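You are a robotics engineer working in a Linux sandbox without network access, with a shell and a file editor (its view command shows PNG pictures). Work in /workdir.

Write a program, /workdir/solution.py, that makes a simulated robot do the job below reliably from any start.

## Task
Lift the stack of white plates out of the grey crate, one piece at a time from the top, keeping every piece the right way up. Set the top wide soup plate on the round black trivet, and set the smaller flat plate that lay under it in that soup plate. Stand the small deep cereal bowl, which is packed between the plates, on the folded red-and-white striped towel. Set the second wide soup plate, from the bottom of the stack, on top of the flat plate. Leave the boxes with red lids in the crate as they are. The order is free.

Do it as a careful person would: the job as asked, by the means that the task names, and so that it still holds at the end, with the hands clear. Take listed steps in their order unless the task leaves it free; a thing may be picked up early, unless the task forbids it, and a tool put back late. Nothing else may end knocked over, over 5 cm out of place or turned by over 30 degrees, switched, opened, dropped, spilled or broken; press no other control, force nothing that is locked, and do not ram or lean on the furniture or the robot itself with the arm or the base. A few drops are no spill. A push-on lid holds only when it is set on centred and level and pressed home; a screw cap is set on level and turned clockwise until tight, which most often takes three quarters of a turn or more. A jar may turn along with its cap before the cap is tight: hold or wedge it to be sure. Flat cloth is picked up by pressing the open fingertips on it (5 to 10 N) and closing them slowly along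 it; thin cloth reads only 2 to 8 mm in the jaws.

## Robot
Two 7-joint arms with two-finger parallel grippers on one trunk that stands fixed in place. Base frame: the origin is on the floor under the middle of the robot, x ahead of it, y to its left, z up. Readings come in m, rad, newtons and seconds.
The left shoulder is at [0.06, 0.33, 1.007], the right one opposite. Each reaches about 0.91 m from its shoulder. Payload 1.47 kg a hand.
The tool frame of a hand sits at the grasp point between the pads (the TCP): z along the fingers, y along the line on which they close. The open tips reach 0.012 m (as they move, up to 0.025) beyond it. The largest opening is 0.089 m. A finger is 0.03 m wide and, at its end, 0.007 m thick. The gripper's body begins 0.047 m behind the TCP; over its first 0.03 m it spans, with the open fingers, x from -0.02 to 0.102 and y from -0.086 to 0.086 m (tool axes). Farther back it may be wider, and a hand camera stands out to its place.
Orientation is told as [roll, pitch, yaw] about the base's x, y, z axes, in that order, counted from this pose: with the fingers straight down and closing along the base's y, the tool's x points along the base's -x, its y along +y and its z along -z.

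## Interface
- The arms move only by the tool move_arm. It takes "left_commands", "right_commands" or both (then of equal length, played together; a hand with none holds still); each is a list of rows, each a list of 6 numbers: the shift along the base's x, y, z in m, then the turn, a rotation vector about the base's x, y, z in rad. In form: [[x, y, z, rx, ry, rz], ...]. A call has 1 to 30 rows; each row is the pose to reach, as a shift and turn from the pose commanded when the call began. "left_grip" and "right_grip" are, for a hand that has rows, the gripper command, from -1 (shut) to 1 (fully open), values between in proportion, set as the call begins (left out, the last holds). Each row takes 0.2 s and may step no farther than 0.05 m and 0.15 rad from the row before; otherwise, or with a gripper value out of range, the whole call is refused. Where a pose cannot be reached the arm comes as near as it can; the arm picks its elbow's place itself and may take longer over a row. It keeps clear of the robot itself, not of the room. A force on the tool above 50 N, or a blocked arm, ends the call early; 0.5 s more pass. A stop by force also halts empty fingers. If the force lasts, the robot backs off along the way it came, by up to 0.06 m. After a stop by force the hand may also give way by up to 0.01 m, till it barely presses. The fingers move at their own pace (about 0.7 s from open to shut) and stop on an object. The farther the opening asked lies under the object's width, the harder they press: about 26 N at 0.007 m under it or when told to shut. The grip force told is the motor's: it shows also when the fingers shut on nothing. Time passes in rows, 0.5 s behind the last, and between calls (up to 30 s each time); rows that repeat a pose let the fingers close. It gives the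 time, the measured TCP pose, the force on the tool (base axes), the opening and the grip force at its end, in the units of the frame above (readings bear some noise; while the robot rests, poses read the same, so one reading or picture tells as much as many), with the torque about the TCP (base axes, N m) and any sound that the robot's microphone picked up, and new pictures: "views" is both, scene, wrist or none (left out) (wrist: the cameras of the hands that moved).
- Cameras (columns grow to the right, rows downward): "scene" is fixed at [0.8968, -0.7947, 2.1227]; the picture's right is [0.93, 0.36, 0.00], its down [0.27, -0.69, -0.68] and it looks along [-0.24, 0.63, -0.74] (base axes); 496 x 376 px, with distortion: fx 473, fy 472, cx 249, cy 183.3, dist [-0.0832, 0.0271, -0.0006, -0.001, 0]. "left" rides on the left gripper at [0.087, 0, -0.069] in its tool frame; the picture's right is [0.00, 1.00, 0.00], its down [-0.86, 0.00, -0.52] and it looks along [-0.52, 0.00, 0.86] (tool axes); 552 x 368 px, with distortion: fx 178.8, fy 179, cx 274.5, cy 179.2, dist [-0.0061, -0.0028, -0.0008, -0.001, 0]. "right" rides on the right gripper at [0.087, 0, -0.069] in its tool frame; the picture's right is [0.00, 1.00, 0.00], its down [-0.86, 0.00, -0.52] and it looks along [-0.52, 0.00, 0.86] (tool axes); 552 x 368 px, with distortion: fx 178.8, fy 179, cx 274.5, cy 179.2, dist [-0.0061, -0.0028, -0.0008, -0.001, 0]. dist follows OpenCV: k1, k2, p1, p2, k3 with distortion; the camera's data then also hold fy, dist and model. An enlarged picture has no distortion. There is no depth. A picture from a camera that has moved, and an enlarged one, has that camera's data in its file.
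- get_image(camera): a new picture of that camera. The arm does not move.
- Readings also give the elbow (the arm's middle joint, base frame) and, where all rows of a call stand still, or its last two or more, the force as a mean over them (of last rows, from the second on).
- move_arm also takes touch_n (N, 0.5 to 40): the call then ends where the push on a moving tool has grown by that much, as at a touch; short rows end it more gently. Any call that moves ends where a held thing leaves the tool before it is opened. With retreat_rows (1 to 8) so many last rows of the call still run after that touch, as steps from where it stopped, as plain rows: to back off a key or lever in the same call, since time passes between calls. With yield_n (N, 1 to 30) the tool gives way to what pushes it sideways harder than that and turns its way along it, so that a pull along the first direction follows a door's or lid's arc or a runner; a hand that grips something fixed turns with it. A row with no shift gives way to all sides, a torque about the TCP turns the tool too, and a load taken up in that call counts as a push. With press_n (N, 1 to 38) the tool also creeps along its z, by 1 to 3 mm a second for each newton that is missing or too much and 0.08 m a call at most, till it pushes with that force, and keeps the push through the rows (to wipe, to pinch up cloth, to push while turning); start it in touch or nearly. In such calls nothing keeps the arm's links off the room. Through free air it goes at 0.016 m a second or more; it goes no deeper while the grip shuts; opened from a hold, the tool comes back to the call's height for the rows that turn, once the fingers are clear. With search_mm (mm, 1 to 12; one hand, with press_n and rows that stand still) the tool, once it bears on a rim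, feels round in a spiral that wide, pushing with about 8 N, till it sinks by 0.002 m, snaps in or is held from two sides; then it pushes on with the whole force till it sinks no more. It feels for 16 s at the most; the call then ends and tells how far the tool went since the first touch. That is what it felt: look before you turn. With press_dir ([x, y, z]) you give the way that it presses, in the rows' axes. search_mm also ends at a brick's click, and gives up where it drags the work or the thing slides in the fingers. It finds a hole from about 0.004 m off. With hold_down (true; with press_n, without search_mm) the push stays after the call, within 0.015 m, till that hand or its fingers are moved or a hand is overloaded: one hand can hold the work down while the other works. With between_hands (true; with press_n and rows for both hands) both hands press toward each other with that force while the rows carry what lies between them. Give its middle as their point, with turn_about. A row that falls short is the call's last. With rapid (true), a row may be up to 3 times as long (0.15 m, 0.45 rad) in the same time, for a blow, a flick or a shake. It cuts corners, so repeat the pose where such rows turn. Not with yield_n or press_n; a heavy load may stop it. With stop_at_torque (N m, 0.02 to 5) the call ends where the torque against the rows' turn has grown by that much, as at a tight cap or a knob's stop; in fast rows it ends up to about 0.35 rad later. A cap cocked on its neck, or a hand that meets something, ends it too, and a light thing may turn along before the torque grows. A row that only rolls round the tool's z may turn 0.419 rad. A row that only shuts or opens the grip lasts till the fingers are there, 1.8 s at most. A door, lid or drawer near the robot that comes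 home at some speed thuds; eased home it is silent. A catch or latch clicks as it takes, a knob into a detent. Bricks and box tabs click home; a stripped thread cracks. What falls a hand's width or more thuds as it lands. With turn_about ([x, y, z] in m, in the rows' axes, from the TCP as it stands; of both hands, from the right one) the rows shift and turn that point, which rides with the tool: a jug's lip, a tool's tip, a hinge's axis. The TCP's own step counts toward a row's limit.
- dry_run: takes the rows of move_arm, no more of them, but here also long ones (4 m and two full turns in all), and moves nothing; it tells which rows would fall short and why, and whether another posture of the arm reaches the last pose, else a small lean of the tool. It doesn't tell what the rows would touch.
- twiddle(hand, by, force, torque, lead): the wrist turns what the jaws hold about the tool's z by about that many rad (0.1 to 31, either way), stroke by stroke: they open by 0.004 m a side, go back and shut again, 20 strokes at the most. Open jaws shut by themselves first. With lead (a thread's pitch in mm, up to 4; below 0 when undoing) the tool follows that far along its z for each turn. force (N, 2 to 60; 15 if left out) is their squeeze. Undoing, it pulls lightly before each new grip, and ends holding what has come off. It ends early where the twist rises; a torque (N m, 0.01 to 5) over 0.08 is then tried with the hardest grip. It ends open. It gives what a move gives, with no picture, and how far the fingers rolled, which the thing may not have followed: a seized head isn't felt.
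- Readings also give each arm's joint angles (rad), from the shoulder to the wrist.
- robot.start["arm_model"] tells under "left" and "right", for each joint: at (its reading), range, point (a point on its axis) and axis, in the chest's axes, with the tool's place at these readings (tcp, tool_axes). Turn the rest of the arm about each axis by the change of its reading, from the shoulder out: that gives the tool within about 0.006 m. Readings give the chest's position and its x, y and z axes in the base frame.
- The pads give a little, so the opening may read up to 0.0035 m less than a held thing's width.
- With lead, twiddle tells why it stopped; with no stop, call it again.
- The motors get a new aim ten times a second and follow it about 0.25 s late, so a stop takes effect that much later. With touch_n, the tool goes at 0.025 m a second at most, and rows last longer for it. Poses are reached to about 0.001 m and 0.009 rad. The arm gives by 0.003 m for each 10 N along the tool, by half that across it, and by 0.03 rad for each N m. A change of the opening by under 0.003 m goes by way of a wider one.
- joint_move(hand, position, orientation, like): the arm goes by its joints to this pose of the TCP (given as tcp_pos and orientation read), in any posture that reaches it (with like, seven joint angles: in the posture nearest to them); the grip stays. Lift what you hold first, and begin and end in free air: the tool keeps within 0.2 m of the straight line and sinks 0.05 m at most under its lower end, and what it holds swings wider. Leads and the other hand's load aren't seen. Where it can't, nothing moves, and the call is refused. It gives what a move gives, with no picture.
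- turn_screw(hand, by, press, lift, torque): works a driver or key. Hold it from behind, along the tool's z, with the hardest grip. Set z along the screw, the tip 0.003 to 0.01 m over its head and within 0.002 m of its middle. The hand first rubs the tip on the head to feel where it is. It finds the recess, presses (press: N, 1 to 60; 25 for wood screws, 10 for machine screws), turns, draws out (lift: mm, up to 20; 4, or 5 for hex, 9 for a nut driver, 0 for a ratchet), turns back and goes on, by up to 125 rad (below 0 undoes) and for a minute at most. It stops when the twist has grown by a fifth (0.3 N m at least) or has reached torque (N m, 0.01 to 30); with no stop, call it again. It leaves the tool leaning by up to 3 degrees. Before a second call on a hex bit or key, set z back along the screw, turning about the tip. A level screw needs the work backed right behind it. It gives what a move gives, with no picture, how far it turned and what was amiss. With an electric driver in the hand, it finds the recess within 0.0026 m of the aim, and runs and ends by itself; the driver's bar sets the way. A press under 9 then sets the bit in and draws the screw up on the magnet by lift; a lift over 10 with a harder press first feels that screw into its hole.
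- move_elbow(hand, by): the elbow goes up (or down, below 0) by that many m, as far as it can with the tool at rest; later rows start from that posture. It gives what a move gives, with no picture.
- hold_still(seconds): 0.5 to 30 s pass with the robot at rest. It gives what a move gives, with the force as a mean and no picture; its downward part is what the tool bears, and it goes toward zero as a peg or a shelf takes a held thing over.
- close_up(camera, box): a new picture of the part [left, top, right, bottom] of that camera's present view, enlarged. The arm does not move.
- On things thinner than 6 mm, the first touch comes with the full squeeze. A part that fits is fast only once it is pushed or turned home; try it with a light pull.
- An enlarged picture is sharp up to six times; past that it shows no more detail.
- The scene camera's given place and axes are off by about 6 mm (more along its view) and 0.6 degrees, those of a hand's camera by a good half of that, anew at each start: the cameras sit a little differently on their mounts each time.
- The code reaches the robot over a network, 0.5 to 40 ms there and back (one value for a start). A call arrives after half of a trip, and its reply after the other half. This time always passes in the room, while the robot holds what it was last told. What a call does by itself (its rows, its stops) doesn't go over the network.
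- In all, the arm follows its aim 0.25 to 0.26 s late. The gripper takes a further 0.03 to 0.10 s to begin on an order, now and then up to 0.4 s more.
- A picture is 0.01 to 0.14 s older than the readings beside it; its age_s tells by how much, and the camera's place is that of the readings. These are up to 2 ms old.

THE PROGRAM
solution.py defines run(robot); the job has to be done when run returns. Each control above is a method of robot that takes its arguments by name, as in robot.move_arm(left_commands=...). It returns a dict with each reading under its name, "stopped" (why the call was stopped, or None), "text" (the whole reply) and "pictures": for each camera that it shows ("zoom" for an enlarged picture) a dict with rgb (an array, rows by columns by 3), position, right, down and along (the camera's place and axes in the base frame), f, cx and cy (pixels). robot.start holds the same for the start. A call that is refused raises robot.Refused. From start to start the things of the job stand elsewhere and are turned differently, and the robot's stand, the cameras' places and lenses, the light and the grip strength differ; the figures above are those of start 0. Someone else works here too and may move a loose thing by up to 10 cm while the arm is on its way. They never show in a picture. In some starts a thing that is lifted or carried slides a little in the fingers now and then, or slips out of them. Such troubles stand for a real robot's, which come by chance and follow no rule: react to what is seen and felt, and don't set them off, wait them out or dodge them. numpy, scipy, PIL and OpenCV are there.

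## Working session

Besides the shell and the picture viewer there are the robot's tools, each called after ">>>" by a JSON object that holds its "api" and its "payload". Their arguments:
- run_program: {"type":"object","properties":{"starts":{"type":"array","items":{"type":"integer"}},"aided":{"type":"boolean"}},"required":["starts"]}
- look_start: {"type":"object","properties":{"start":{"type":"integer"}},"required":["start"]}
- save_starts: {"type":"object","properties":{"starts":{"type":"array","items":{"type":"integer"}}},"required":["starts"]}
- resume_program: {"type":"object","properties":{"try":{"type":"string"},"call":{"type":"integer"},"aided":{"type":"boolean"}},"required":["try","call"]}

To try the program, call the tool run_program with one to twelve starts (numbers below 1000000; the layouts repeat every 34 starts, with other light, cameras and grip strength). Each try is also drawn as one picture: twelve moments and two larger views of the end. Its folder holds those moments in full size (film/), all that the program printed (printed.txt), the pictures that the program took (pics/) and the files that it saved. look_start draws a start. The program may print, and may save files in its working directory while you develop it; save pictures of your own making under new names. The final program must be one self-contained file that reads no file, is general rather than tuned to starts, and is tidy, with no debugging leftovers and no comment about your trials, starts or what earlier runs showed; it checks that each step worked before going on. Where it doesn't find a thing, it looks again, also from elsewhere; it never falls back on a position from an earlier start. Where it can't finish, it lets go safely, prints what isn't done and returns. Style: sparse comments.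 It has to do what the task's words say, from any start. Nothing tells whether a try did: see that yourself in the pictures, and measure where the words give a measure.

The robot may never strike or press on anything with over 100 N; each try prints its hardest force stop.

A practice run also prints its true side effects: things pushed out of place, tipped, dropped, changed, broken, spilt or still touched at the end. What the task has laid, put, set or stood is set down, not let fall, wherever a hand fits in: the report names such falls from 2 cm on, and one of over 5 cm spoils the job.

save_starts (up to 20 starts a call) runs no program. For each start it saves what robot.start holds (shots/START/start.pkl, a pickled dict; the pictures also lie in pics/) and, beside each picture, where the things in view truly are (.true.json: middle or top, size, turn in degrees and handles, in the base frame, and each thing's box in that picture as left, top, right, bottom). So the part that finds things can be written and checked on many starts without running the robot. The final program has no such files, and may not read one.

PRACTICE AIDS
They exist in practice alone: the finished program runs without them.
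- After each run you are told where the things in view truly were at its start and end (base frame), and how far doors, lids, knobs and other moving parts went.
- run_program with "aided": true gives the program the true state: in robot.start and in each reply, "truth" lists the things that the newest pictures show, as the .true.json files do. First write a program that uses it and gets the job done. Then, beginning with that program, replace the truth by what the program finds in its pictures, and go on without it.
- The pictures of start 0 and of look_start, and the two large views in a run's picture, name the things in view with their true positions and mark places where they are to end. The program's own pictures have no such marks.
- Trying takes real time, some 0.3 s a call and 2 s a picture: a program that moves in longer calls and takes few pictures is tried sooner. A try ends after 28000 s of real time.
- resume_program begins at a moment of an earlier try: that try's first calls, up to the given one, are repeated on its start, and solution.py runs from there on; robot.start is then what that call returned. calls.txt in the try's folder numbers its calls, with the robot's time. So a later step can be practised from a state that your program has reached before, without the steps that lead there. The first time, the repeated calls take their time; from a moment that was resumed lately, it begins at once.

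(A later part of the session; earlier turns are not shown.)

```bash
cd /workdir && ls && wc -l job.py solution.py && sed -n 1,330p job.py
```

```text
__pycache__
after.py
aided.py
ba.pkl
ba.py
dev.py
ds.py
ev.py
ev2.py
ev3.py
ev4.py
ev5.py
exp.py
fc.pkl
fcal.py
fcal2.py
job.py
kin.py
lib0.py
mont.py
pics
reach.py
runs
sheet.py
shots
slides.py
solution.py
start0
summ.py
view
vis.py
wrap.py
 1048 job.py
 1040 solution.py
 2088 total
"""Unpack the crate: plates onto the trivet with the left hand, the bowl onto the towel with the right."""
from contextlib import suppress
from dataclasses import dataclass, field
from itertools import product

import cv2
import numpy as np
from scipy.spatial.transform import Rotation

rad = np.radians
UP = np.array([0.0, 0.0, 1.0])
LEVEL = np.array([1.0, 1.0, 0.0])
FINGERS_DOWN = np.diag([-1.0, 1.0, -1.0])

COUNTER = 0.91
MAT_TOP = COUNTER + 0.018
CRATE_SIZE = (0.40, 0.30)
CRATE_TOP = COUNTER + 0.17
TRIVET_RADIUS = 0.09
WORK_AREA = np.array([0.8, 0.05, COUNTER])

OPEN = 0.0888
TIP = 0.0247
REACH = 0.625


class Retry(Exception):
    """A step went wrong, but can be begun again."""


class GiveUp(Exception):
    """The job cannot be finished."""


# ---------------------------------------------------------------- geometry

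def unit(v):
    return v / np.maximum(np.linalg.norm(v, axis=-1, keepdims=True), 1e-12)


def turn(vector):
    return Rotation.from_rotvec(vector).as_matrix()


def heading(angle):
    return np.array([np.cos(angle), np.sin(angle), 0.0])


def apart(a, b):
    return np.linalg.norm((a - b) * LEVEL)


@dataclass
class Pose:
    at: np.ndarray
    axes: np.ndarray = field(default_factory=lambda: np.eye(3))

    def __matmul__(self, other):
        return Pose(self.place(other.at), self.axes @ other.axes)

    def __add__(self, shift):
        return Pose(self.at + shift, self.axes)

    def inverse(self):
        return Pose(-self.at @ self.axes, self.axes.T)

    def place(self, points):
        return self.at + np.asarray(points) @ self.axes.T

    def way_to(self, other):
        return np.r_[other.at - self.at, Rotation.from_matrix(other.axes @ self.axes.T).as_rotvec()]

    def distance(self, other):
        way = self.way_to(other)
        return max(np.linalg.norm(way[:3]), np.linalg.norm(way[3:]) / 8)

    @property
    def z(self):
        return self.axes[:, 2]

    @property
    def tilt(self):
        return np.arccos(min(self.z[2], 1.0))


def wall_axes(azimuth, slope):
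    """Down along a wall that falls toward the middle, and its normal on the inner side."""
    out = heading(azimuth)
    return -np.cos(slope) * out - np.sin(slope) * UP, -np.sin(slope) * out + np.cos(slope) * UP


def tool_axes(y, z):
    return np.column_stack([np.cross(y, z), y, z])


def lookout(camera, bearing, down):
    """Hand pose that puts its camera there, looking that way (degrees)."""
    z, _ = wall_axes(rad(bearing + 180), rad(down - 31))
    axes = tool_axes(heading(rad(bearing - 90)), z)
    return Pose(np.array(camera) - axes @ (0.087, 0, -0.069), axes)


@dataclass
class Block:
    """An obstacle on the counter: a box with rounded upright edges, its pose at the top."""
    pose: Pose
    radius: float
    half: tuple = (0.0, 0.0)

    def clearance(self, centres, radii):
        local = self.pose.inverse().place(centres)
        side = np.abs(local[:, :2]) - self.half
        side = np.linalg.norm(np.maximum(side, 0), axis=1) + np.minimum(side.max(1), 0) - self.radius
        outside = np.hypot(np.maximum(side, 0), np.maximum(local[:, 2], 0))
        return (outside + np.minimum(np.maximum(side, local[:, 2]), 0) - radii).min()


# ---------------------------------------------------------------- vision

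def sample(image, uv):
    rows = uv.reshape(-1, uv.shape[-2], 2).astype(np.float32)
    found = cv2.remap(image, rows, None, cv2.INTER_LINEAR, borderMode=cv2.BORDER_REPLICATE)
    return found.reshape(uv.shape[:-1] + image.shape[2:])


class View:
    """A picture with its camera."""

    def __init__(self, picture):
        axes = np.column_stack([picture['right'], picture['down'], picture['along']])
        self.pose = Pose(np.array(picture['position'], float), axes)
        self.focal = np.array([picture['f'], picture.get('fy', picture['f'])], float)
        self.centre = np.array([picture['cx'], picture['cy']], float)
        self.dist = picture.get('dist', (0, 0, 0, 0, 0))
        self.rgb = cv2.GaussianBlur(picture['rgb'].astype(np.float32), (0, 0), 0.8)
        grey = self.rgb.mean(2)
        self.light = np.log(grey + 0.3 * grey.mean())
        self.slope = np.dstack([cv2.Scharr(self.light, -1, 1, 0), cv2.Scharr(self.light, -1, 0, 1)]) / 32
        self.free = np.pad(np.ones(np.subtract(grey.shape, 6), np.uint8), 3)

    def project(self, points):
        local = (points - self.pose.at) @ self.pose.axes
        x, y = np.moveaxis(np.clip(local[..., :2] / np.maximum(local[..., 2:], 1e-3), -2, 2), -1, 0)
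        k1, k2, p1, p2, k3 = self.dist
        r2 = x * x + y * y
        k = 1 + r2 * (k1 + r2 * (k2 + r2 * k3))
        return self.centre + self.focal * np.stack([x * k + 2 * p1 * x * y + p2 * (r2 + 2 * x * x),
                                                    y * k + p1 * (r2 + 2 * y * y) + 2 * p2 * x * y], -1)

    def hide(self, points):
        """Leave out what lies behind the convex hull of these points."""
        hull = cv2.convexHull(np.round(self.project(points)).astype(np.int32))
        cv2.fillConvexPoly(self.free, hull, 0)
        cv2.polylines(self.free, [hull], True, 0, 4)

    def trace(self, outline, pose):
        """Pixels of an outline, the directions to its darker side, and pixels per metre."""
        points = pose.place(outline.points)
        uv = self.project(points)
        along = unit(self.project(pose.place(outline.points + 1e-4 * outline.tangents)) - uv)
        side = np.sign((self.pose.at - pose.at) @ pose.z) if outline.flat else 1
        out = side * along[:, ::-1] * (-1, 1)
        scale = self.focal[0] / np.maximum((points - self.pose.at) @ self.pose.z, 0.02)
        return uv + out * scale[:, None] * outline.bead, out, np.median(scale)

    def edges(self, uv, out, reach):
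        """For each pixel: how far along out the picture darkens, and how far to trust that (0 to 1)."""
        steps = np.arange(-reach, reach + 0.1, 0.5)
        line = uv[:, None] + steps[:, None] * out[:, None]
        slope = sample(self.slope, line)
        fall = -(slope * out[:, None]).sum(-1)
        fall[(fall < 0.9 * np.linalg.norm(slope, axis=-1)) | (sample(self.free, line) == 0)] = 0
        inner = fall[:, 1:-1]
        peak = (inner >= fall[:, :-2]) & (inner > fall[:, 2:])
        best = 1 + np.argmax(peak * np.sqrt(inner) * (1 - 0.6 * (steps[1:-1] / reach) ** 2), 1)
        rows = np.arange(len(uv))
        a, b, c = (fall[rows, best + k] for k in (-1, 0, 1))
        offset = steps[best] + 0.25 * np.clip((a - c) / np.minimum(a - 2 * b + c, -1e-9), -1, 1)
        return offset, peak[rows, best - 1] * b * b / (b * b + 0.012 ** 2) / (1 + (2.5 * offset / reach) ** 2)

    def share(self, outline, pose, reach=3):
        """How much of the outline's unhidden part shows as an edge."""
        uv, out, _ = self.trace(outline, pose)
        return self.edges(uv, out, reach)[1].sum() / max(sample(self.free, uv).sum(), 0.45 * len(uv))


@dataclass
class Outline:
    """Edge points, brighter on the left of their tangents; bead is the radius of a rounded edge."""
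    points: np.ndarray
    tangents: np.ndarray
    bead: float = 0.0
    flat: bool = True


def ring(radius, sign=1, bead=0.0):
    out = np.array([heading(a) for a in np.arange(120) * np.pi / 60])
    return Outline((radius - bead) * out, sign * np.cross(UP, out), bead)


def straight_edges(ends, flat=True):
    points = [np.linspace(a, b, 20)[2:-2] for a, b in ends]
    return Outline(np.vstack(points), np.vstack([unit(np.gradient(p, axis=0)) for p in points]), flat=flat)


def crate_outline():
    ends = []
    for inset, order in ((0.0, 1), (0.01, -1)):
        corners = np.array([[1, 1, 0], [-1, 1, 0], [-1, -1, 0], [1, -1, 0]])[::order]
        corners = corners * np.r_[np.divide(CRATE_SIZE, 2) - inset, 0]
        ends += zip(corners, np.roll(corners, -1, 0))
    return straight_edges(ends)


def finger_outline():
    """Silhouette edges of the open fingers, in the tool frame."""
    one = np.array([[(-12.5, 0.3, 12), (12.5, 0.3, 12)], [(-15.2, 0.3, -23), (-15.2, 0.3, 10)],
                    [(15.3, 7.2, 10.5), (15.3, 7.2, -4.5)], [(15.3, 3.2, 10.9), (15.3, 6.5, 10.9)]])
    one = one / 1000 + (0, OPEN / 2, 0)
    return straight_edges([*one, *(one * (1, -1, 1))[:, ::-1]], flat=False)


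def plane(centre, span, z, step):
    ticks = np.arange(-round(span / step), round(span / step) + 1) * step
    x, y = np.meshgrid(centre[0] + ticks, centre[1] + ticks)
    return np.dstack([x, y, np.full_like(x, z)])


def search(views, outline, centre, span, heights, yaw=0.0, count=3, step=0.003):
    """The level poses within span of centre where the outline matches best, as (score, pose)."""
    axes = turn(yaw * UP)
    points, inward = outline.points @ axes.T, np.cross(UP, outline.tangents @ axes.T)
    half = int(abs(points).max() / step) + 2
    kernel = np.zeros((2 * half + 1, 2 * half + 1, 2), np.float32)
    np.add.at(kernel, tuple(np.round(points[:, 1::-1] / step).astype(int).T + half), inward[:, :2] / len(points))
    places, scores = [], []
    for z in heights:
        grid = plane(centre, span + half * step, z, step)
        total = 0
        for view in views:
            uv = view.project(grid)
            top = sample(view.light, uv)
            slope = np.dstack([cv2.Sobel(top, -1, 1, 0), cv2.Sobel(top, -1, 0, 1)]) / 8
            slope *= (sample(view.free, uv) / (np.linalg.norm(slope, axis=2) + 0.015))[..., None]
            match = sum(cv2.filter2D(slope[..., k], -1, kernel[..., k]) for k in (0, 1))
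            total = total + (match + cv2.dilate(match, np.ones((3, 3)))) / (2 * len(views))
        places.append(grid[half:-half, half:-half])
        scores.append(total[half:-half, half:-half])
    places, scores = np.reshape(places, (-1, 3)), np.ravel(scores)
    found = []
    for _ in range(count):
        best = scores.argmax()
        found.append((scores[best], Pose(places[best], axes)))
        scores[np.linalg.norm(places - places[best], axis=1) < 0.03] = -1
    return found


LOOSE = (0.02, 0.02, 0.02, 0.08, 0.08, 0.001)
LYING = (0.02, 0.02, 0.001, 0.001, 0.001, 0.05)


def fit(views, outline, pose, spread=LOOSE, first=0.008):
    """Snap an outline onto the edges near it; spread tells how freely it may shift and turn."""
    def moved(x):
        return Pose(pose.at + x[:3], turn(x[3:]) @ pose.axes)

    x = np.zeros(6)
    for reach in np.geomspace(first, 0.001, 7):
        normal = np.diag(np.power(spread, -2.0))
        pull = -normal @ x
        for view in views:
            uv, out, scale = view.trace(outline, moved(x))
            offset, trust = view.edges(uv, out, np.ceil(max(3, reach * scale)))
            moves = np.array([((view.trace(outline, moved(x + 1e-5 * k))[0] - uv) * out).sum(1) / 1e-5
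                              for k in np.eye(6)])
            normal += (moves * trust) @ moves.T
            pull += (moves * trust) @ offset
        x += np.linalg.solve(normal, pull)
    return moved(x)


def share(views, outline, pose, reach=3):
    return np.mean([view.share(outline, pose, reach) for view in views])


def best_fit(views, outline, seeds, least, plausible=None, **options):
    """The plausible fit that the views bear out best, or None if under least."""
    fits = list(filter(plausible, (fit(views, outline, seed, **options) for seed in seeds)))
    shares = [share(views, outline, pose) for pose in fits]
    return fits[np.argmax(shares)] if fits and max(shares) >= least else None


def refit(views, outline, pose, least):
    """The best fit near pose, begun from all round it so as not to catch on a stronger edge close by."""
    shifts = 0.006 * np.array(list(product(range(-2, 3), repeat=3)))
    seeds = [Pose(pose.at + shift, axes) for shift in shifts for axes in (pose.axes, np.eye(3))]
    seeds.sort(key=lambda seed: -share(views, outline, seed, reach=5))
    return best_fit(views, outline, seeds[:6], least, first=0.005)


def find_rim(views, outline, centre, span, heights, taken=None):
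    """The best rim near centre, at about these heights, and not at the place that is taken; or None."""
    def plausible(pose):
        if taken and apart(pose.at, taken.at) < 0.17 and pose.at[2] < CRATE_TOP:
            return False
        return (min(heights) - 0.012 < pose.at[2] < max(heights) + 0.012 and pose.tilt < 0.5
                and max(view.share(outline, pose) for view in views) > 0.6)

    places = [pose.at for _, pose in search(views, outline, centre, span, heights, count=5)]
    for tilt in (0.0, 0.2):
        leans = [turn(tilt * heading(a)) for a in np.arange(6 if tilt else 1) * np.pi / 3]
        seeds = [Pose(at, lean) for at in places for lean in leans]
        rim = best_fit(views, outline, seeds, 0.55, plausible, first=0.02 if tilt else 0.008)
        if rim:
            return rim
    return None


def find_round(view, outline, centre, span, height):
    """A round thing that lies level with its edge at this height, or None."""
    seeds = [pose for _, pose in search([view], outline, centre, span, [height])]
    seeds += [seeds[0] + 0.01 * heading(a) for a in np.arange(6) * np.pi / 3]
    return best_fit([view], outline, seeds, 0.55, spread=LYING, first=0.005)


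def counter_end(view, centre):
    """How far to the left of centre the counter ends, if that is near."""
    ys = np.arange(0.04, 0.13, 0.002)
    strips = centre * LEVEL + [[(x, y, COUNTER) for y in ys] for x in (-0.13, -0.11, -0.09, 0.11, 0.13)]
    edge = np.median(abs(np.gradient(sample(view.light, view.project(strips)), axis=1)), 0) > 0.03
```

```bash
cd /workdir && sed -n 330,700p job.py
```

```text
    edge = np.median(abs(np.gradient(sample(view.light, view.project(strips)), axis=1)), 0) > 0.03
    return ys[edge.argmax()] if edge.any() else np.inf


def find_crate(views, centre):
    outline = crate_outline()
    found = [search(views, outline, centre, 0.1, [CRATE_TOP], yaw, 1)[0] for yaw in rad(np.arange(-90, 90, 3))]
    return best_fit(views, outline, [max(found, key=lambda f: f[0])[1]], 0.3, spread=LYING)


def find_towel(view, centre, span, least=0.45):
    """The middle of the patch of thin red stripes on white, or None."""
    step = 0.003
    grid = plane(centre, span + 0.1, MAT_TOP, step)
    uv = view.project(grid)
    red, green, blue = np.moveaxis(sample(view.rgb, uv) + 5, -1, 0)
    free = sample(view.free, uv)
    stripes = cv2.morphologyEx(np.log(red / green), cv2.MORPH_TOPHAT, np.ones((9, 9))) > 0.17
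    stripes &= (red > 1.2 * blue) & (cv2.dilate(green, np.ones((9, 9))) > 1.3 * green)
    patch = cv2.morphologyEx(stripes * free, cv2.MORPH_CLOSE, np.ones((15, 15)))
    disc = cv2.getStructuringElement(cv2.MORPH_ELLIPSE, (55, 55)).astype(np.float32)
    score = cv2.filter2D(free * (1.5 * patch - 0.5), -1, disc / disc.sum())
    if score.max() < least:
        return None
    return Pose(grid[score > score.max() - 0.01].mean(0))


def find_bottle(view):
    """The green bottle as an obstacle, from where its foot meets the counter; None if there is none."""
    red, green, blue = np.moveaxis(view.rgb, -1, 0)
    mask = (green > 1.3 * np.maximum(red, blue) + 4) * view.free
    grid = plane(WORK_AREA, 0.7, COUNTER + 0.013, 0.003)
    count, labels, stats, _ = cv2.connectedComponentsWithStats(sample(mask, view.project(grid)))
    areas = stats[1:, cv2.CC_STAT_AREA]
    if count < 2 or areas.max() < 300:
        return None
    away = unit((grid[labels == 1 + areas.argmax()].mean(0) - view.pose.at) * LEVEL)
    points = grid[np.isin(labels, 1 + np.flatnonzero(areas > 60))] - view.pose.at * LEVEL
    depth = (points @ away)[abs(points @ np.cross(UP, away)) < 0.02].min()
    return Block(Pose(view.pose.at * LEVEL + (depth + 0.028) * away + (COUNTER + 0.225) * UP), 0.032)


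# ---------------------------------------------------------------- the crockery

@dataclass
class Ware:
    radius: float
    height: float    # of the rim over the foot
    foot: float      # radius
    slope: float     # of the wall under the rim
    lip: float       # from the rim to the middle of that wall, along its normal
    thickness: float
    opening: float   # of the jaws on the way in
    under: float     # room left under the wall on the way in
    bite: float      # how far the fingertips should go past the rim
    least_bite: float
    rise: float      # that takes it clear of the stack

    def __post_init__(self):
        self.outline = ring(self.radius, bead=0.0015)

    def grip(self, azimuth, skew, bite):
        """Hand pose that pinches the wall, in the frame of the rim."""
        down, normal = wall_axes(azimuth, self.slope)
        z = np.cos(skew) * down - np.sin(skew) * np.cross(UP, heading(azimuth))
        axes = tool_axes(normal, z)
        if skew and axes[2, 0] < 0:
            axes = tool_axes(-normal, z)
        edge = (self.radius - 0.0015) * heading(azimuth) + self.lip * normal
        return Pose(edge + (bite - 0.014) * down - (TIP - 0.014) * z, axes)

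    def body(self, rim):
        return rim.place(np.vstack([self.outline.points * 1.03, ring(self.foot).points - self.height * UP]))


SOUP = Ware(0.128, 0.046, 0.052, rad(35.5), 0.0017, 0.004, 0.022, 0.0035, 0.041, 0.032, 0.050)
FLAT = Ware(0.100, 0.019, 0.060, rad(23.0), -0.001, 0.004, 0.022, 0.006, 0.040, 0.026, 0.042)
BOWL = Ware(0.075, 0.066, 0.035, rad(76.0), 0.0007, 0.013, 0.034, 0.0105, 0.032, 0.022, 0.078)


@dataclass
class Piece:
    name: str
    ware: Ware
    rim: Pose = None
    support: Pose = None    # trivet, towel, or the rim of the soup plate on the trivet
    placed: bool = False    # brought down to its place by the hand
    done: bool = False      # and seen to sit right

    def block(self):
        return Block(Pose(self.rim.at), self.ware.radius)


# ---------------------------------------------------------------- the arms

# Spheres round the hand in the tool frame: x, y, z, radius.
HAND = np.array([[0, .018, -.03, .02], [0, -.018, -.03, .02], [0, .047, -.055, .022], [0, -.047, -.055, .022],
                 [0, .02, -.095, .042], [0, -.02, -.095, .042], [0, 0, -.14, .045], [0, 0, -.19, .05],
                 [0, 0, -.25, .06], [.087, 0, -.078, .03]])


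class Arm:
    def __init__(self, robot, side, lookouts, folded, ready, stretched):
        """folded and stretched are the arm's postures at its lookouts and at its ready pose."""
        self.robot, self.side = robot, side
        self.lookouts, self.folded, self.ready, self.stretched = lookouts, folded, ready, stretched
        start = robot.start
        self.shoulder = start['chest position'] + np.dot(start['arm_model'][side]['point'][0], start['chest axes'])
        self.camera_fix = Pose(np.zeros(3))
        self.holding = self.at_work = False
        self.read(start)

    def read(self, reply):
        axes = Rotation.from_euler('xyz', reply[f'{self.side}_orientation']).as_matrix() @ FINGERS_DOWN
        self.pose = Pose(np.array(reply[f'{self.side}_tcp_pos'], float), axes)
        self.width = reply[f'{self.side}_gripper_width']
        self.joints = np.array(reply[f'{self.side}_joint angles'])

    def send(self, rows, width=None, touch=None):
        options = {f'{self.side}_commands': np.asarray(rows, float).tolist()}
        if width is not None:
            options[f'{self.side}_grip'] = float(np.clip(2 * width / OPEN - 1, -1, 1))
        if touch:
            options['touch_n'] = touch
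        reply = self.robot.move_arm(**options)
        self.read(reply)
        if self.holding and self.width < 0.0015:
            self.holding = False
            raise Retry('it slipped out of the fingers')
        return reply

    def move(self, goal, step=0.04, swing=0.12, width=None, touch=None, slack=0.005):
        """Go straight to goal, or to within slack of it. With touch, tells whether something was felt."""
        while True:
            way, before = self.pose.way_to(goal), self.pose.distance(goal)
            count = int(max(np.linalg.norm(way[:3]) / step, np.linalg.norm(way[3:]) / swing)) + 1
            reply = self.send(np.outer(np.arange(1, count + 1)[:30] / count, way), width, touch)
            if reply['stopped']:
                if touch:
                    return True
                raise Retry(f'the {self.side} arm was stopped: {reply["stopped"]}')
            left = self.pose.distance(goal)
            if left < slack:
                return False
            if left > before - 0.002:
                raise Retry(f'the {self.side} arm falls short')

    def swing(self, goal, posture):
        """Go by the joints, so as to end in a known posture."""
        angles = Rotation.from_matrix(goal.axes @ FINGERS_DOWN).as_euler('xyz')
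        try:
            self.read(self.robot.joint_move(hand=self.side, position=goal.at.tolist(),
                                            orientation=angles.tolist(), like=posture))
        except self.robot.Refused:
            self.move(goal, slack=0.08)

    def grip(self, width, rows=1):
        self.send(np.zeros((rows, 6)), width)

    def look(self, box=None):
        if box is None:
            view = View(self.robot.get_image(camera=self.side)['pictures'][self.side])
        else:
            view = View(self.robot.close_up(camera=self.side, box=box)['pictures']['zoom'])
        view.pose = self.pose @ self.camera_fix @ self.pose.inverse() @ view.pose
        return view

    def see(self, box=None):
        """A picture with the hand itself left out."""
        view, w = self.look(box), self.width / 2
        tip = TIP - 0.0125 * (self.width / OPEN) ** 3
        pad = [(x, y, z) for x in (-.015, .015) for y, z in ((w, tip), (w + .007, tip), (w, -.03), (w + .016, -.025))]
        link = [(x, y, z) for x in (-.015, .015) for y, z in ((w, -.02), (w + .02, -.02), (.008, -.06), (.07, -.055))]
        palm = [(.031, y, z) for y, z in ((.04, -.047), (-.04, -.047), (.06, -.07), (-.06, -.07))]
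        for part in (pad, link, np.multiply(pad, (1, -1, 1)), np.multiply(link, (1, -1, 1)), palm):
            view.hide(self.pose.place(part))
        return view

    def see_close(self, centre, span):
        """An enlarged picture of the counter round centre."""
        view = self.look()
        uv = view.project(centre + ring(span).points)
        low = np.clip(uv.min(0), 0, np.subtract(view.free.shape[::-1], 100))
        high = np.clip(uv.max(0), low + 100, view.free.shape[::-1])
        return self.see(np.r_[low, high].astype(int).tolist())

    def unroll(self):
        model = self.robot.start['arm_model'][self.side]
        axis = np.dot(model['axis'][6], self.robot.start['chest axes'])
        self.move(Pose(self.pose.at, turn(-model['at'][6] * axis) @ self.pose.axes), swing=0.14, width=OPEN)

    def calibrate(self):
        """Find how the camera truly sits, from the open fingers seen against the wall."""
        outline = finger_outline()
        for bearing, down in ((0, -4), (15, -12), (-15, 4)):
            self.move(lookout(self.lookouts[0].at + (-0.1, 0, 0.15), bearing, down))
            views = [self.look([166, 170, 386, 316])]
            seeds = [self.pose + self.pose.axes @ (x, 0, z) for x in (-.005, 0, .005) for z in (-.006, 0, .006)]
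            seen = best_fit(views, outline, seeds, 0.75, spread=[0.004] * 3 + [0.005] * 3, first=0.006)
            if seen:
                self.camera_fix = seen.inverse() @ self.pose
                return
        print(f'The {self.side} camera could not be checked against the fingers.')

    def rise(self, height):
        if self.pose.at[2] < height:
            self.move(self.within_reach(self.pose + (height - self.pose.at[2]) * UP), slack=0.04)

    def advance(self):
        self.at_work = True
        for _ in range(3):
            self.swing(self.ready, self.stretched)
            if abs(self.joints - self.stretched).max() < 1.0:
                break

    def withdraw(self, index=0):
        """Rise clear of the counter and go to a lookout."""
        if self.at_work:
            self.rise(self.ready.at[2] - 0.04)
            self.move(self.ready, slack=0.06)
            self.at_work = False
        if self.pose.distance(self.lookouts[index]) > 0.01:
            self.swing(self.lookouts[index], self.folded)
        if self.width < OPEN - 0.003:
            self.grip(OPEN)

    def wrist(self, pose):
        way = pose.at - 0.247 * pose.z - self.shoulder
        return way - 0.076 * unit(way - (way @ pose.z) * pose.z)

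    def overreach(self, pose):
        return max(0.0, np.linalg.norm(self.wrist(pose)) - REACH)

    def within_reach(self, pose):
        inward = unit((self.shoulder - pose.at) * LEVEL)
        for _ in range(30):
            if not self.overreach(pose):
                break
            pose = pose + 0.005 * inward
        return pose

    def clearance(self, pose, blocks):
        """Least distance from hand and forearm to the blocks."""
        wrist = self.wrist(pose)
        length, along = min(np.linalg.norm(wrist), 0.648), unit(wrist)
        upper = (length ** 2 + 0.298 ** 2 - 0.351 ** 2) / (2 * length)
        elbow = upper * along + np.sqrt(max(0.298 ** 2 - upper ** 2, 0)) * unit(UP - along[2] * along)
        centres = np.vstack([pose.place(HAND[:, :3]), self.shoulder + np.linspace(wrist, elbow, 5)[:3]])
        radii = np.r_[HAND[:, 3], [0.06] * 3]
        return min(block.clearance(centres, radii) for block in blocks)

    def best_side(self, rim, grip_at, blocks, rise, preferred):
        """The azimuth on a rim that is reached best, and what speaks against it."""
        def cost(azimuth):
            pose = rim @ grip_at(azimuth)
            return (10 * self.overreach(pose + rise * UP) + 10 * max(0, 0.025 - self.clearance(pose, blocks))
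                    + 0.05 * abs(azimuth - facing - preferred))

        facing = np.arctan2(*(self.shoulder - rim.at)[1::-1])
        return min((cost(a), a) for a in facing + rad(np.arange(-100, 101, 4)))[::-1]


# ---------------------------------------------------------------- the job

@dataclass
class Hold:
    """How a piece sits in the fingers."""
    arm: Arm
    ware: Ware
    azimuth: float
    skew: float
    bite: float
    width: float = 0.0
    droop: float = 0.0        # of its lowest point
    drift: tuple = (0, 0, 0)  # of its foot
    insist: bool = False      # go on even if it slides

    def grip(self, azimuth):
        return self.ware.grip(azimuth, self.skew, self.bite)

    def approach(self, back):
        """The pose of the open hand, that far back from the grip, in the frame of the rim."""
        down, normal = wall_axes(self.azimuth, self.ware.slope)
        lift = (self.ware.opening - self.ware.thickness) / 2 - self.ware.under
        return self.grip(self.azimuth) + (lift * normal - back * down)

    def firm(self):
        return self.bite > self.ware.least_bite and self.droop < 0.015 and self.arm.width < self.width + 0.004


class Job:
    def __init__(self, robot):
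        self.refused = robot.Refused
        self.left = Arm(robot, 'left',
                        [lookout((0.42, 0.25, 1.42), -20, 50), lookout((0.31, 0.58, 1.43), -25, 56),
                         lookout((0.52, 0.36, 1.45), -25, 58), lookout((0.45, 0.10, 1.48), 0, 55)],
                        [0.4, -0.9, -0.15, 2.4, 0.0, 0.4, -0.1],
                        Pose(np.array([0.74, 0.2, 1.3]), tool_axes(*wall_axes(rad(160), rad(33))[::-1])),
                        [0.15, 0.25, 0.0, 1.3, 0.25, 0.7, 1.3])
        self.right = Arm(robot, 'right',
                         [lookout((0.40, -0.40, 1.45), 35, 48), lookout((0.50, -0.45, 1.48), 40, 52)],
                         [0.6, -1.0, -0.55, 2.2, 0.2, 0.8, -0.7],
                         lookout((0.70, -0.22, 1.42), 15, 85),
                         [0.15, 0.25, 0.0, 1.0, 0.1, 1.3, -0.1])
        self.top = Piece('the top soup plate', SOUP)
        self.flat = Piece('the flat plate', FLAT)
        self.bowl = Piece('the cereal bowl', BOWL)
        self.bottom = Piece('the second soup plate', SOUP)
        self.pieces = [self.top, self.flat, self.bowl, self.bottom]
        self.stack = self.crate = self.bottle = None
        self.inboard = 0.0

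    # ------------------------------------------------------------ finding

    def lookouts(self):
        """Pairs of pictures from the two hands, each pair from another side."""
        for left, right in ((0, 0), (2, 1), (3, 0), (1, 1)):
            self.right.withdraw(right)
            self.left.withdraw(left)
            yield self.left.see(), self.right.see()

    def survey(self):
        heights = np.arange(CRATE_TOP, CRATE_TOP + 0.2, 0.005)
        for views in self.lookouts():
            found = search(views, SOUP.outline, WORK_AREA, 0.36, heights)
            rims = [fit(views, SOUP.outline, pose) for _, pose in found]
            rims = sorted((r for r in rims if share(views, SOUP.outline, r) > 0.35), key=lambda r: r.at[2])
            crate = rims and share(views, SOUP.outline, rims[-1]) > 0.5 and find_crate(views, rims[0].at)
            if crate:
                self.top.rim, self.stack = rims[-1], rims[0].at * LEVEL + rims[-1].at[2] * UP
                self.crate = Block(crate, 0.0, np.divide(CRATE_SIZE, 2))
                self.bottle = find_bottle(views[0])
                return
        raise GiveUp('the stack in its crate was not found')

    def follow_crate(self, piece, views):
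        """A piece that lies off the stack's place may tell that the crate has been moved."""
        if piece.rim.at[2] > CRATE_TOP and apart(piece.rim.at, self.stack) > 0.03:
            crate = find_crate(views, piece.rim.at)
            if crate and apart(crate.at, self.crate.pose.at) > 0.01:
                self.stack = (crate.at + self.stack - self.crate.pose.at) * LEVEL + self.stack[2] * UP
                self.crate.pose = crate

    def find_piece(self, piece, views):
        """Look for a piece where it was last, then in the stack, then all round beside the crate."""
        taken = piece is self.bottom and self.open_flat(views[0])
        low = np.arange(-0.065, 0.055, 0.005) + COUNTER + piece.ware.height
        high = np.arange(self.stack[2] - 0.04 if piece is self.top else CRATE_TOP, self.stack[2] + 0.02, 0.005)
        beside = self.stack + (0.05, 0.42, 0.0)
        tries = [(views, self.stack, 0.15, high), (views[:1], beside, 0.3, low), (views[1:], beside, 0.3, low)]
        if piece.rim and piece.rim.at[2] < CRATE_TOP:
            tries.insert(0, (views[:1], piece.rim.at, 0.12, low))
        elif piece.rim:
            tries.insert(0, (views, piece.rim.at, 0.12, piece.rim.at[2] + np.arange(-0.02, 0.021, 0.005)))
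        for seen_in, centre, span, heights in tries:
            rim = find_rim(seen_in, piece.ware.outline, centre, span, heights, taken)
            if rim:
                return rim
        return None

    def open_flat(self, view):
        """The rim of the flat plate in its place, as long as no soup plate covers it."""
        rim = find_rim([view], FLAT.outline, self.top.rim.at, 0.12, [self.seat(self.flat).at[2]])
        return rim if rim and view.share(FLAT.outline, rim) > 0.75 else None

    def locate(self, piece):
        """Find a piece and what it goes on, from as many sides as it takes."""
        rim = support = None
        if self.nested(piece):
            piece.support = self.top.rim
        for views in self.lookouts():
```

```bash
cd /workdir && sed -n 700,1100p job.py
```

```text
        for views in self.lookouts():
            rim = rim or self.find_piece(piece, views)
            if rim and piece.support and apart(rim.at, piece.support.at) < 0.12:
                support = piece.support
            support = support or self.find_support(piece, views[0])
            if rim and support:
                piece.rim, piece.support = rim, support
                self.follow_crate(piece, views)
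                return
        if not (rim and piece.support):
            raise GiveUp(f'the place for {piece.name} was not found' if rim else f'{piece.name} was not found')
        piece.rim = rim

    def nested(self, piece):
        return piece is self.flat or piece is self.bottom

    def on_nest(self, piece):
        return piece is self.bottom and apart(piece.rim.at, self.top.rim.at) < 0.1

    def neighbours(self, piece):
        """What stands round the place of a piece."""
        others = [self.top] if piece is self.bowl else [self.bowl]
        return [self.crate] + [self.bottle] * bool(self.bottle) + [p.block() for p in others if p.done]

    def obstacles(self, piece):
        ground = Block(Pose(min(COUNTER, piece.rim.at[2] - piece.ware.height) * UP), 2.0)
        return self.neighbours(piece) + [ground]

    def find_support(self, piece, view):
        centre, span = (piece.support.at, 0.13) if piece.support else (WORK_AREA, 0.45)
        if piece is self.top:
            trivet = find_round(view, ring(TRIVET_RADIUS, -1), centre, span, MAT_TOP - 0.002)
            if trivet and not piece.support:
                # A trivet with a foot over the counter's end tips unless it is loaded inboard.
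                self.inboard = np.clip(0.078 - counter_end(view, trivet.at), 0.0, 0.014)
            return trivet and trivet + (0.0, -self.inboard, 0.0)
        if piece is self.bowl:
            return find_towel(view, centre, span)
        rim = find_round(view, SOUP.outline, centre, span, MAT_TOP + SOUP.height)
        self.top.rim = rim or self.top.rim
        return rim

    def clear_spot(self, piece, middle, margin):
        """The point nearest to middle where the piece keeps about that margin from its neighbours."""
        def cost(spot):
            room = min(b.clearance(spot[None] * LEVEL, piece.ware.radius) for b in self.neighbours(piece))
            return apart(spot, middle) + 5 * max(0, margin - room)

        return min(plane(middle, 0.018, middle[2], 0.002).reshape(-1, 3), key=cost)

    def seat(self, piece):
        """Where the rim of the piece is to end."""
        if self.nested(piece):
            return Pose(piece.support.at + (-0.0155 if piece is self.flat else 0.0165) * UP)
        return Pose(self.clear_spot(piece, piece.support.at * LEVEL + (MAT_TOP + piece.ware.height) * UP, 0.006))

    def measure(self, hold):
        """See how far the held piece has slid or sagged; gives its rim."""
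        ware, arm = hold.ware, hold.arm
        down, normal = wall_axes(0.0, ware.slope)
        level = arm.pose @ hold.grip(0.0).inverse()
        views = [self.left.see() if arm is self.left else self.left.see_close(level.at, 0.16), self.right.see()]
        seeds = []
        for bite in np.arange(0.009, hold.bite + 0.02, 0.008):
            tips = Pose(ware.radius * heading(0.0) + bite * down)
            pivot = arm.pose @ ware.grip(0.0, hold.skew, bite).inverse() @ tips
            for sag, swivel in product(rad(np.arange(-5, 50, 5)), rad([-12, 0, 12] if hold.skew else [0])):
                seeds.append(pivot @ Pose(np.zeros(3), turn(swivel * normal) @ turn((0, -sag, 0))) @ tips.inverse())
        seeds.sort(key=lambda seed: -share(views, ware.outline, seed, reach=10))

        def bite_on(rim):
            pads = arm.pose.place((0, 0, TIP - 0.014)) - rim.at
            edge = (ware.radius - 0.0015) * unit(pads - (pads @ rim.z) * rim.z)
            return (pads - edge) @ level.axes @ down + 0.014

        # Seen edge-on, a rim fits at more than one distance: a slide has to be borne out clearly.
        rim = max((fit(views, ware.outline, seed, first=0.012) for seed in seeds[:5] + [level]),
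                  key=lambda r: share(views, ware.outline, r) - min(0.1, 10 * abs(bite_on(r) - hold.bite)))
        if share(views, ware.outline, rim) < 0.35:
            rim = level
        else:
            if abs(bite_on(rim) - hold.bite) > 0.004:
                hold.bite = float(np.clip(bite_on(rim), 0.005, 0.06))
                level = arm.pose @ hold.grip(0.0).inverse()
            hold.droop = max(0.0, ware.body(level)[:, 2].min() - ware.body(rim)[:, 2].min())
            if ware is BOWL:
                hold.drift = (rim.place(-ware.height * UP) - level.place(-ware.height * UP)) * LEVEL
        # A piece that sags also prises the jaws apart.
        hold.droop = max(hold.droop, 4 * (arm.width - hold.width - 0.002))
        return rim

    # ------------------------------------------------------------ handling

    def plan_hold(self, piece):
        ware, blocks = piece.ware, self.obstacles(piece)
        if self.on_nest(piece):
            blocks.append(self.top.block())
        arm = self.right if piece is self.bowl else self.left

        def side(rim, skew, rise, preferred):
            return arm.best_side(rim, lambda a: ware.grip(a, skew, ware.bite), blocks, rise, rad(preferred))

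        def bowl_option(skew):
            azimuth, here = side(piece.rim, skew, 0.07, -30)
            return here + side(self.seat(piece), skew, 0.18, -30)[1] + 0.1 * skew, azimuth, skew

        if piece is self.bowl:
            _, azimuth, skew = min(map(bowl_option, rad(np.arange(25, 56, 5))))
        else:
            azimuth, skew = side(piece.rim, 0.0, 0.04, 20 if piece is self.top else -20)[0], 0.0
        pose = piece.rim @ ware.grip(azimuth, skew, ware.bite)
        if arm.clearance(pose, blocks) < -0.01 or arm.overreach(pose) > 0.03:
            raise GiveUp(f'there is no way to grip {piece.name} where it lies')
        return Hold(arm, ware, azimuth, skew, ware.bite)

    def aim(self, piece, hold):
        """Find the rim anew from close by, and how deep a grip there is room for."""
        rim = refit([hold.arm.see()], piece.ware.outline, piece.rim, 0.5)
        if rim is None or np.linalg.norm(rim.at - piece.rim.at) > 0.02:
            raise Retry('it is not where it was')
        piece.rim, hold.bite = rim, piece.ware.bite
        if piece is self.flat:
            hold.bite = np.clip(0.022 + (rim.at - self.stack) @ heading(hold.azimuth), 0.015, FLAT.bite)
        elif self.on_nest(piece):
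            hold.bite = np.clip(0.016 + (rim.at - self.top.rim.at) @ heading(hold.azimuth), 0.012, SOUP.bite)
        elif rim.at[2] < MAT_TOP + piece.ware.height - 0.005:
            hold.bite -= 0.008

    def grasp(self, piece, hold):
        arm, ware = hold.arm, hold.ware
        above = piece.rim @ hold.approach(hold.bite + 0.05) + 0.04 * UP
        if above.at[2] < CRATE_TOP + 0.1:
            arm.move(arm.within_reach(above + (CRATE_TOP + 0.15 - above.at[2]) * UP), slack=0.03)
        arm.move(arm.within_reach(above), width=ware.opening, slack=0.02)
        for gap in (0.015, 0.003):
            self.aim(piece, hold)
            arm.move(piece.rim @ hold.approach(hold.bite + gap), step=0.02)
        goal = piece.rim @ hold.approach(0)
        if arm.move(goal, step=0.004, touch=3.5):
            short = np.linalg.norm(goal.at - arm.pose.at)
            if short > 0.012:
                arm.move(piece.rim @ hold.approach(hold.bite + 0.03), step=0.01)
                raise Retry('the fingers met something on the way in')
            hold.bite -= short
        arm.move(piece.rim @ hold.grip(hold.azimuth) + 0.001 * UP, width=ware.thickness + 0.007)
        arm.grip(0.0, rows=3)
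        if not 0.002 < arm.width < ware.thickness + 0.0035:
            self.let_go(hold)
            raise Retry('the fingers did not close on the rim')
        arm.holding, hold.width = True, arm.width

    def draw_out(self, piece, hold):
        """Shift a plate on what is under it, so that it juts out far enough for a deep grip."""
        arm = hold.arm
        shift = (hold.ware.bite - hold.bite) * heading(hold.azimuth)
        arm.move(arm.pose + 0.008 * UP, step=0.004)
        arm.move(arm.pose + shift, step=0.006)
        arm.move(arm.pose + -0.018 * UP, step=0.002, touch=2)
        self.let_go(hold)
        piece.rim += shift

    def pick(self, piece, hold):
        hold.arm.advance()
        self.grasp(piece, hold)
        for _ in range(2):
            if (piece is self.flat or self.on_nest(piece)) and hold.bite < hold.ware.bite - 0.007:
                self.draw_out(piece, hold)
                self.grasp(piece, hold)

    def tilted(self, piece, hold, azimuth):
        """The grip with the near edge raised, to leave room for the lower finger over a plate below."""
        tilt = rad(13 if piece is self.flat else 6 if piece is self.bottom else 0)
        lean = (FLAT.radius if piece is self.flat else SOUP.foot) * np.sin(tilt)
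        return Pose(lean * UP - hold.drift, turn(tilt * np.cross(heading(azimuth), UP))) @ hold.grip(azimuth)

    def carry_height(self, piece):
        return max(piece.rim.at[2] + piece.ware.rise, CRATE_TOP + piece.ware.height + 0.04)

    def check(self, hold):
        self.measure(hold)
        if not (hold.firm() or hold.insist):
            raise Retry('it slid in the fingers')

    def lift(self, piece, hold):
        """Lift the piece clear of the stack in two steps, seeing that it stays firm."""
        arm = hold.arm
        high = Pose(piece.rim.at * LEVEL + self.carry_height(piece) * UP)
        for goal, step in ((arm.pose + 0.035 * UP, 0.008), (high @ self.tilted(piece, hold, hold.azimuth), 0.02)):
            arm.move(arm.within_reach(goal), step, slack=0.04)
            self.check(hold)

    def cross_stack(self, piece, hold, goal):
        """Set out for goal in short legs, so that a piece that sags is not dragged over the others."""
        arm, start, way = hold.arm, hold.arm.pose, hold.arm.pose.way_to(goal)
        length = apart(start.at, goal.at)
        for part in np.arange(0.025, min(length, 0.16), 0.03) / length:
            arm.move(Pose(start.at + part * way[:3], turn(part * way[3:]) @ start.axes), step=0.02, slack=0.04)
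            if abs(arm.width - hold.width) > 0.002:
                self.check(hold)

    def carry(self, piece, hold):
        """Bring the piece close over its support, which is looked at anew on the way. Gives the grip's azimuth."""
        arm, blocks = hold.arm, self.obstacles(piece)
        for rise in (self.carry_height(piece) - self.seat(piece).at[2], 0.11, 0.11, 0.11):
            entry = Pose(self.clear_spot(piece, self.seat(piece).at, 0.018))
            azimuth, _ = arm.best_side(entry, lambda a: self.tilted(piece, hold, a), blocks, 0.15, rad(-28))
            goal = arm.within_reach(entry @ self.tilted(piece, hold, azimuth) + (rise + hold.droop) * UP)
            if rise > 0.11:
                self.cross_stack(piece, hold, goal)
            arm.move(goal, step=0.025, slack=0.04)
            view = self.left.see() if arm is self.left else self.left.see_close(entry.at, 0.22)
            view.hide(hold.ware.body(self.measure(hold)))
            seen = self.find_support(piece, view)
            moved = seen and apart(seen.at, piece.support.at) > (0.012 if arm is self.left else 0.02)
            if moved or seen and arm is self.left:
                piece.support = seen
            if rise == 0.11 and not moved:
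                break
        arm.move(entry @ self.tilted(piece, hold, azimuth) + (0.025 + 1.6 * hold.droop) * UP, step=0.02, slack=0.015)
        return azimuth

    def set_down(self, hold, goal):
        arm, clear = hold.arm, 0.018 + 1.6 * hold.droop
        if arm.pose.at[2] > goal.at[2] + clear:
            arm.move(goal + clear * UP, step=0.01, slack=0.01)
        for touch in (2.5, 2.5, 4, 6, 8):
            if not arm.move(goal + -0.022 * UP, step=0.003, touch=touch):
                raise Retry('there is nothing under it')
            if arm.pose.at[2] < goal.at[2] + 0.008:
                return
        if arm.pose.at[2] > goal.at[2] + 0.02 + hold.droop:
            raise Retry('it does not go down')

    def put_back(self, piece, hold):
        """Set a held piece down where it was taken from, or failing that on whatever is under it."""
        arm = hold.arm
        goal = piece.rim @ hold.grip(hold.azimuth)
        try:
            if apart(arm.pose.at, goal.at) > 0.03:
                arm.rise(goal.at[2] + 0.1)
                arm.move(arm.within_reach(goal + 0.11 * UP), step=0.02, slack=0.04)
            self.set_down(hold, goal)
        except (Retry, self.refused):
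            with suppress(Retry):
                if arm.holding:
                    arm.move(arm.within_reach(arm.pose + (COUNTER - arm.pose.at[2]) * UP), step=0.005, touch=4)
        self.let_go(hold)

    def let_go(self, hold):
        arm, ware = hold.arm, hold.ware
        down, normal = np.dot(wall_axes(0.0, ware.slope), (arm.pose @ hold.grip(0.0).inverse()).axes.T)
        arm.holding, width = False, max(arm.width, ware.thickness)
        arm.grip(width + 0.008, rows=2)
        arm.move(arm.pose + 0.003 * normal, width=width + 0.016, slack=0.02)
        arm.move(arm.pose + -(hold.bite + 0.02) * down, step=0.01, slack=0.02)

    def let_in(self, piece, hold, azimuth):
        """Let a tilted plate down into the one below over the lower finger, and draw that out along the wall."""
        arm, below, out = hold.arm, piece.support, heading(azimuth)

        def finger(point, slope, width, behind=0.0):
            down, normal = wall_axes(azimuth, slope)
            return Pose(point - (TIP - behind) * down + width / 2 * normal, tool_axes(normal, down))

        def over_wall(radius, gap):
            return below.at + radius * out + ((radius - SOUP.radius) * np.tan(SOUP.slope) + gap) * UP

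        arm.holding = False
        edge = arm.pose.place((0, -arm.width / 2, TIP - hold.bite))
        arm.move(finger(edge, np.arcsin(-arm.pose.z[2]), 0.012, hold.bite), width=0.012)
        if piece is self.flat:
            arm.move(finger(edge, np.arcsin(-arm.pose.z[2]), 0.026, hold.bite), width=0.026)
            arm.move(finger(edge, rad(54), 0.026, hold.bite), swing=0.05)
            path = [(0.088, 0.022, 62, 0.026), (0.110, 0.020, 62, 0.026)]
        else:
            path = [(0.112, 0.020, 45, 0.016), (0.132, 0.018, 50, 0.016)]
        for radius, gap, slope, width in path:
            arm.move(finger(over_wall(radius, gap), rad(slope), width), step=0.003, swing=0.05, width=width)
        arm.move(arm.pose + -0.03 * arm.pose.z, step=0.01)

    def level(self, piece, azimuth):
        """The flat plate follows the finger up the wall a little: slide it back with the fingertips."""
        arm, out = self.left, heading(azimuth)
        rim = best_fit([arm.see()], FLAT.outline, [piece.rim], 0.6, first=0.02)
        slide = -0.14 * rim.z @ out if rim else 0.0
        if 0.004 < slide < 0.03:
            brim = Pose(rim.at + 0.085 * out + 0.6 * slide * UP - TIP * arm.pose.z, arm.pose.axes)
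            arm.move(brim + 0.016 * UP, width=0.0)
            if arm.move(brim + -0.015 * UP, step=0.003, touch=2):
                arm.move(arm.pose + -slide * (out + 0.75 * UP), step=0.0015, touch=5)
            arm.move(brim + 0.03 * UP)

    def transfer(self, piece, insist):
        hold = self.plan_hold(piece)
        hold.insist, piece.placed = insist, False
        if piece is self.bowl:
            self.left.withdraw(1)
        try:
            self.pick(piece, hold)
            self.lift(piece, hold)
            azimuth = self.carry(piece, hold)
            piece.placed = True
            self.set_down(hold, self.seat(piece) @ self.tilted(piece, hold, azimuth))
        except (Retry, self.refused):
            if hold.arm.holding:
                self.put_back(piece, hold)
            raise
        piece.rim = self.seat(piece)
        if self.nested(piece):
            self.let_in(piece, hold, azimuth)
        else:
            self.let_go(hold)
        if piece is self.flat:
            self.level(piece, azimuth)

    def shift(self, piece):
        """Bring one piece to its place and see that it sits right, trying again where a step fails."""
        piece.done = False
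        for attempt in range(9):
            try:
                self.locate(piece)
                seated = np.linalg.norm(piece.rim.at - self.seat(piece).at) < 0.03 and piece.rim.tilt < rad(12)
                if seated and (piece.placed or piece is self.flat):
                    piece.done = True
                    return
                self.transfer(piece, insist=attempt >= 5)
            except Retry as error:
                print(f'Trying {piece.name} again: {error}.')
        raise GiveUp(f'{piece.name} could not be brought to its place')

    def run(self):
        try:
            for arm in (self.right, self.left):
                arm.unroll()
                arm.move(arm.lookouts[0], slack=0.05)
                arm.calibrate()
            self.survey()
            for piece in self.pieces + [self.bowl]:
                self.shift(piece)
        except (GiveUp, Retry, self.refused) as error:
            print(f'Stopped: {error}. Not in place:', ', '.join(p.name for p in self.pieces if not p.done))
            for arm in (self.right, self.left):
                with suppress(Retry, self.refused):
                    if not arm.holding:
                        arm.withdraw()


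def run(robot):
    Job(robot).run()
```

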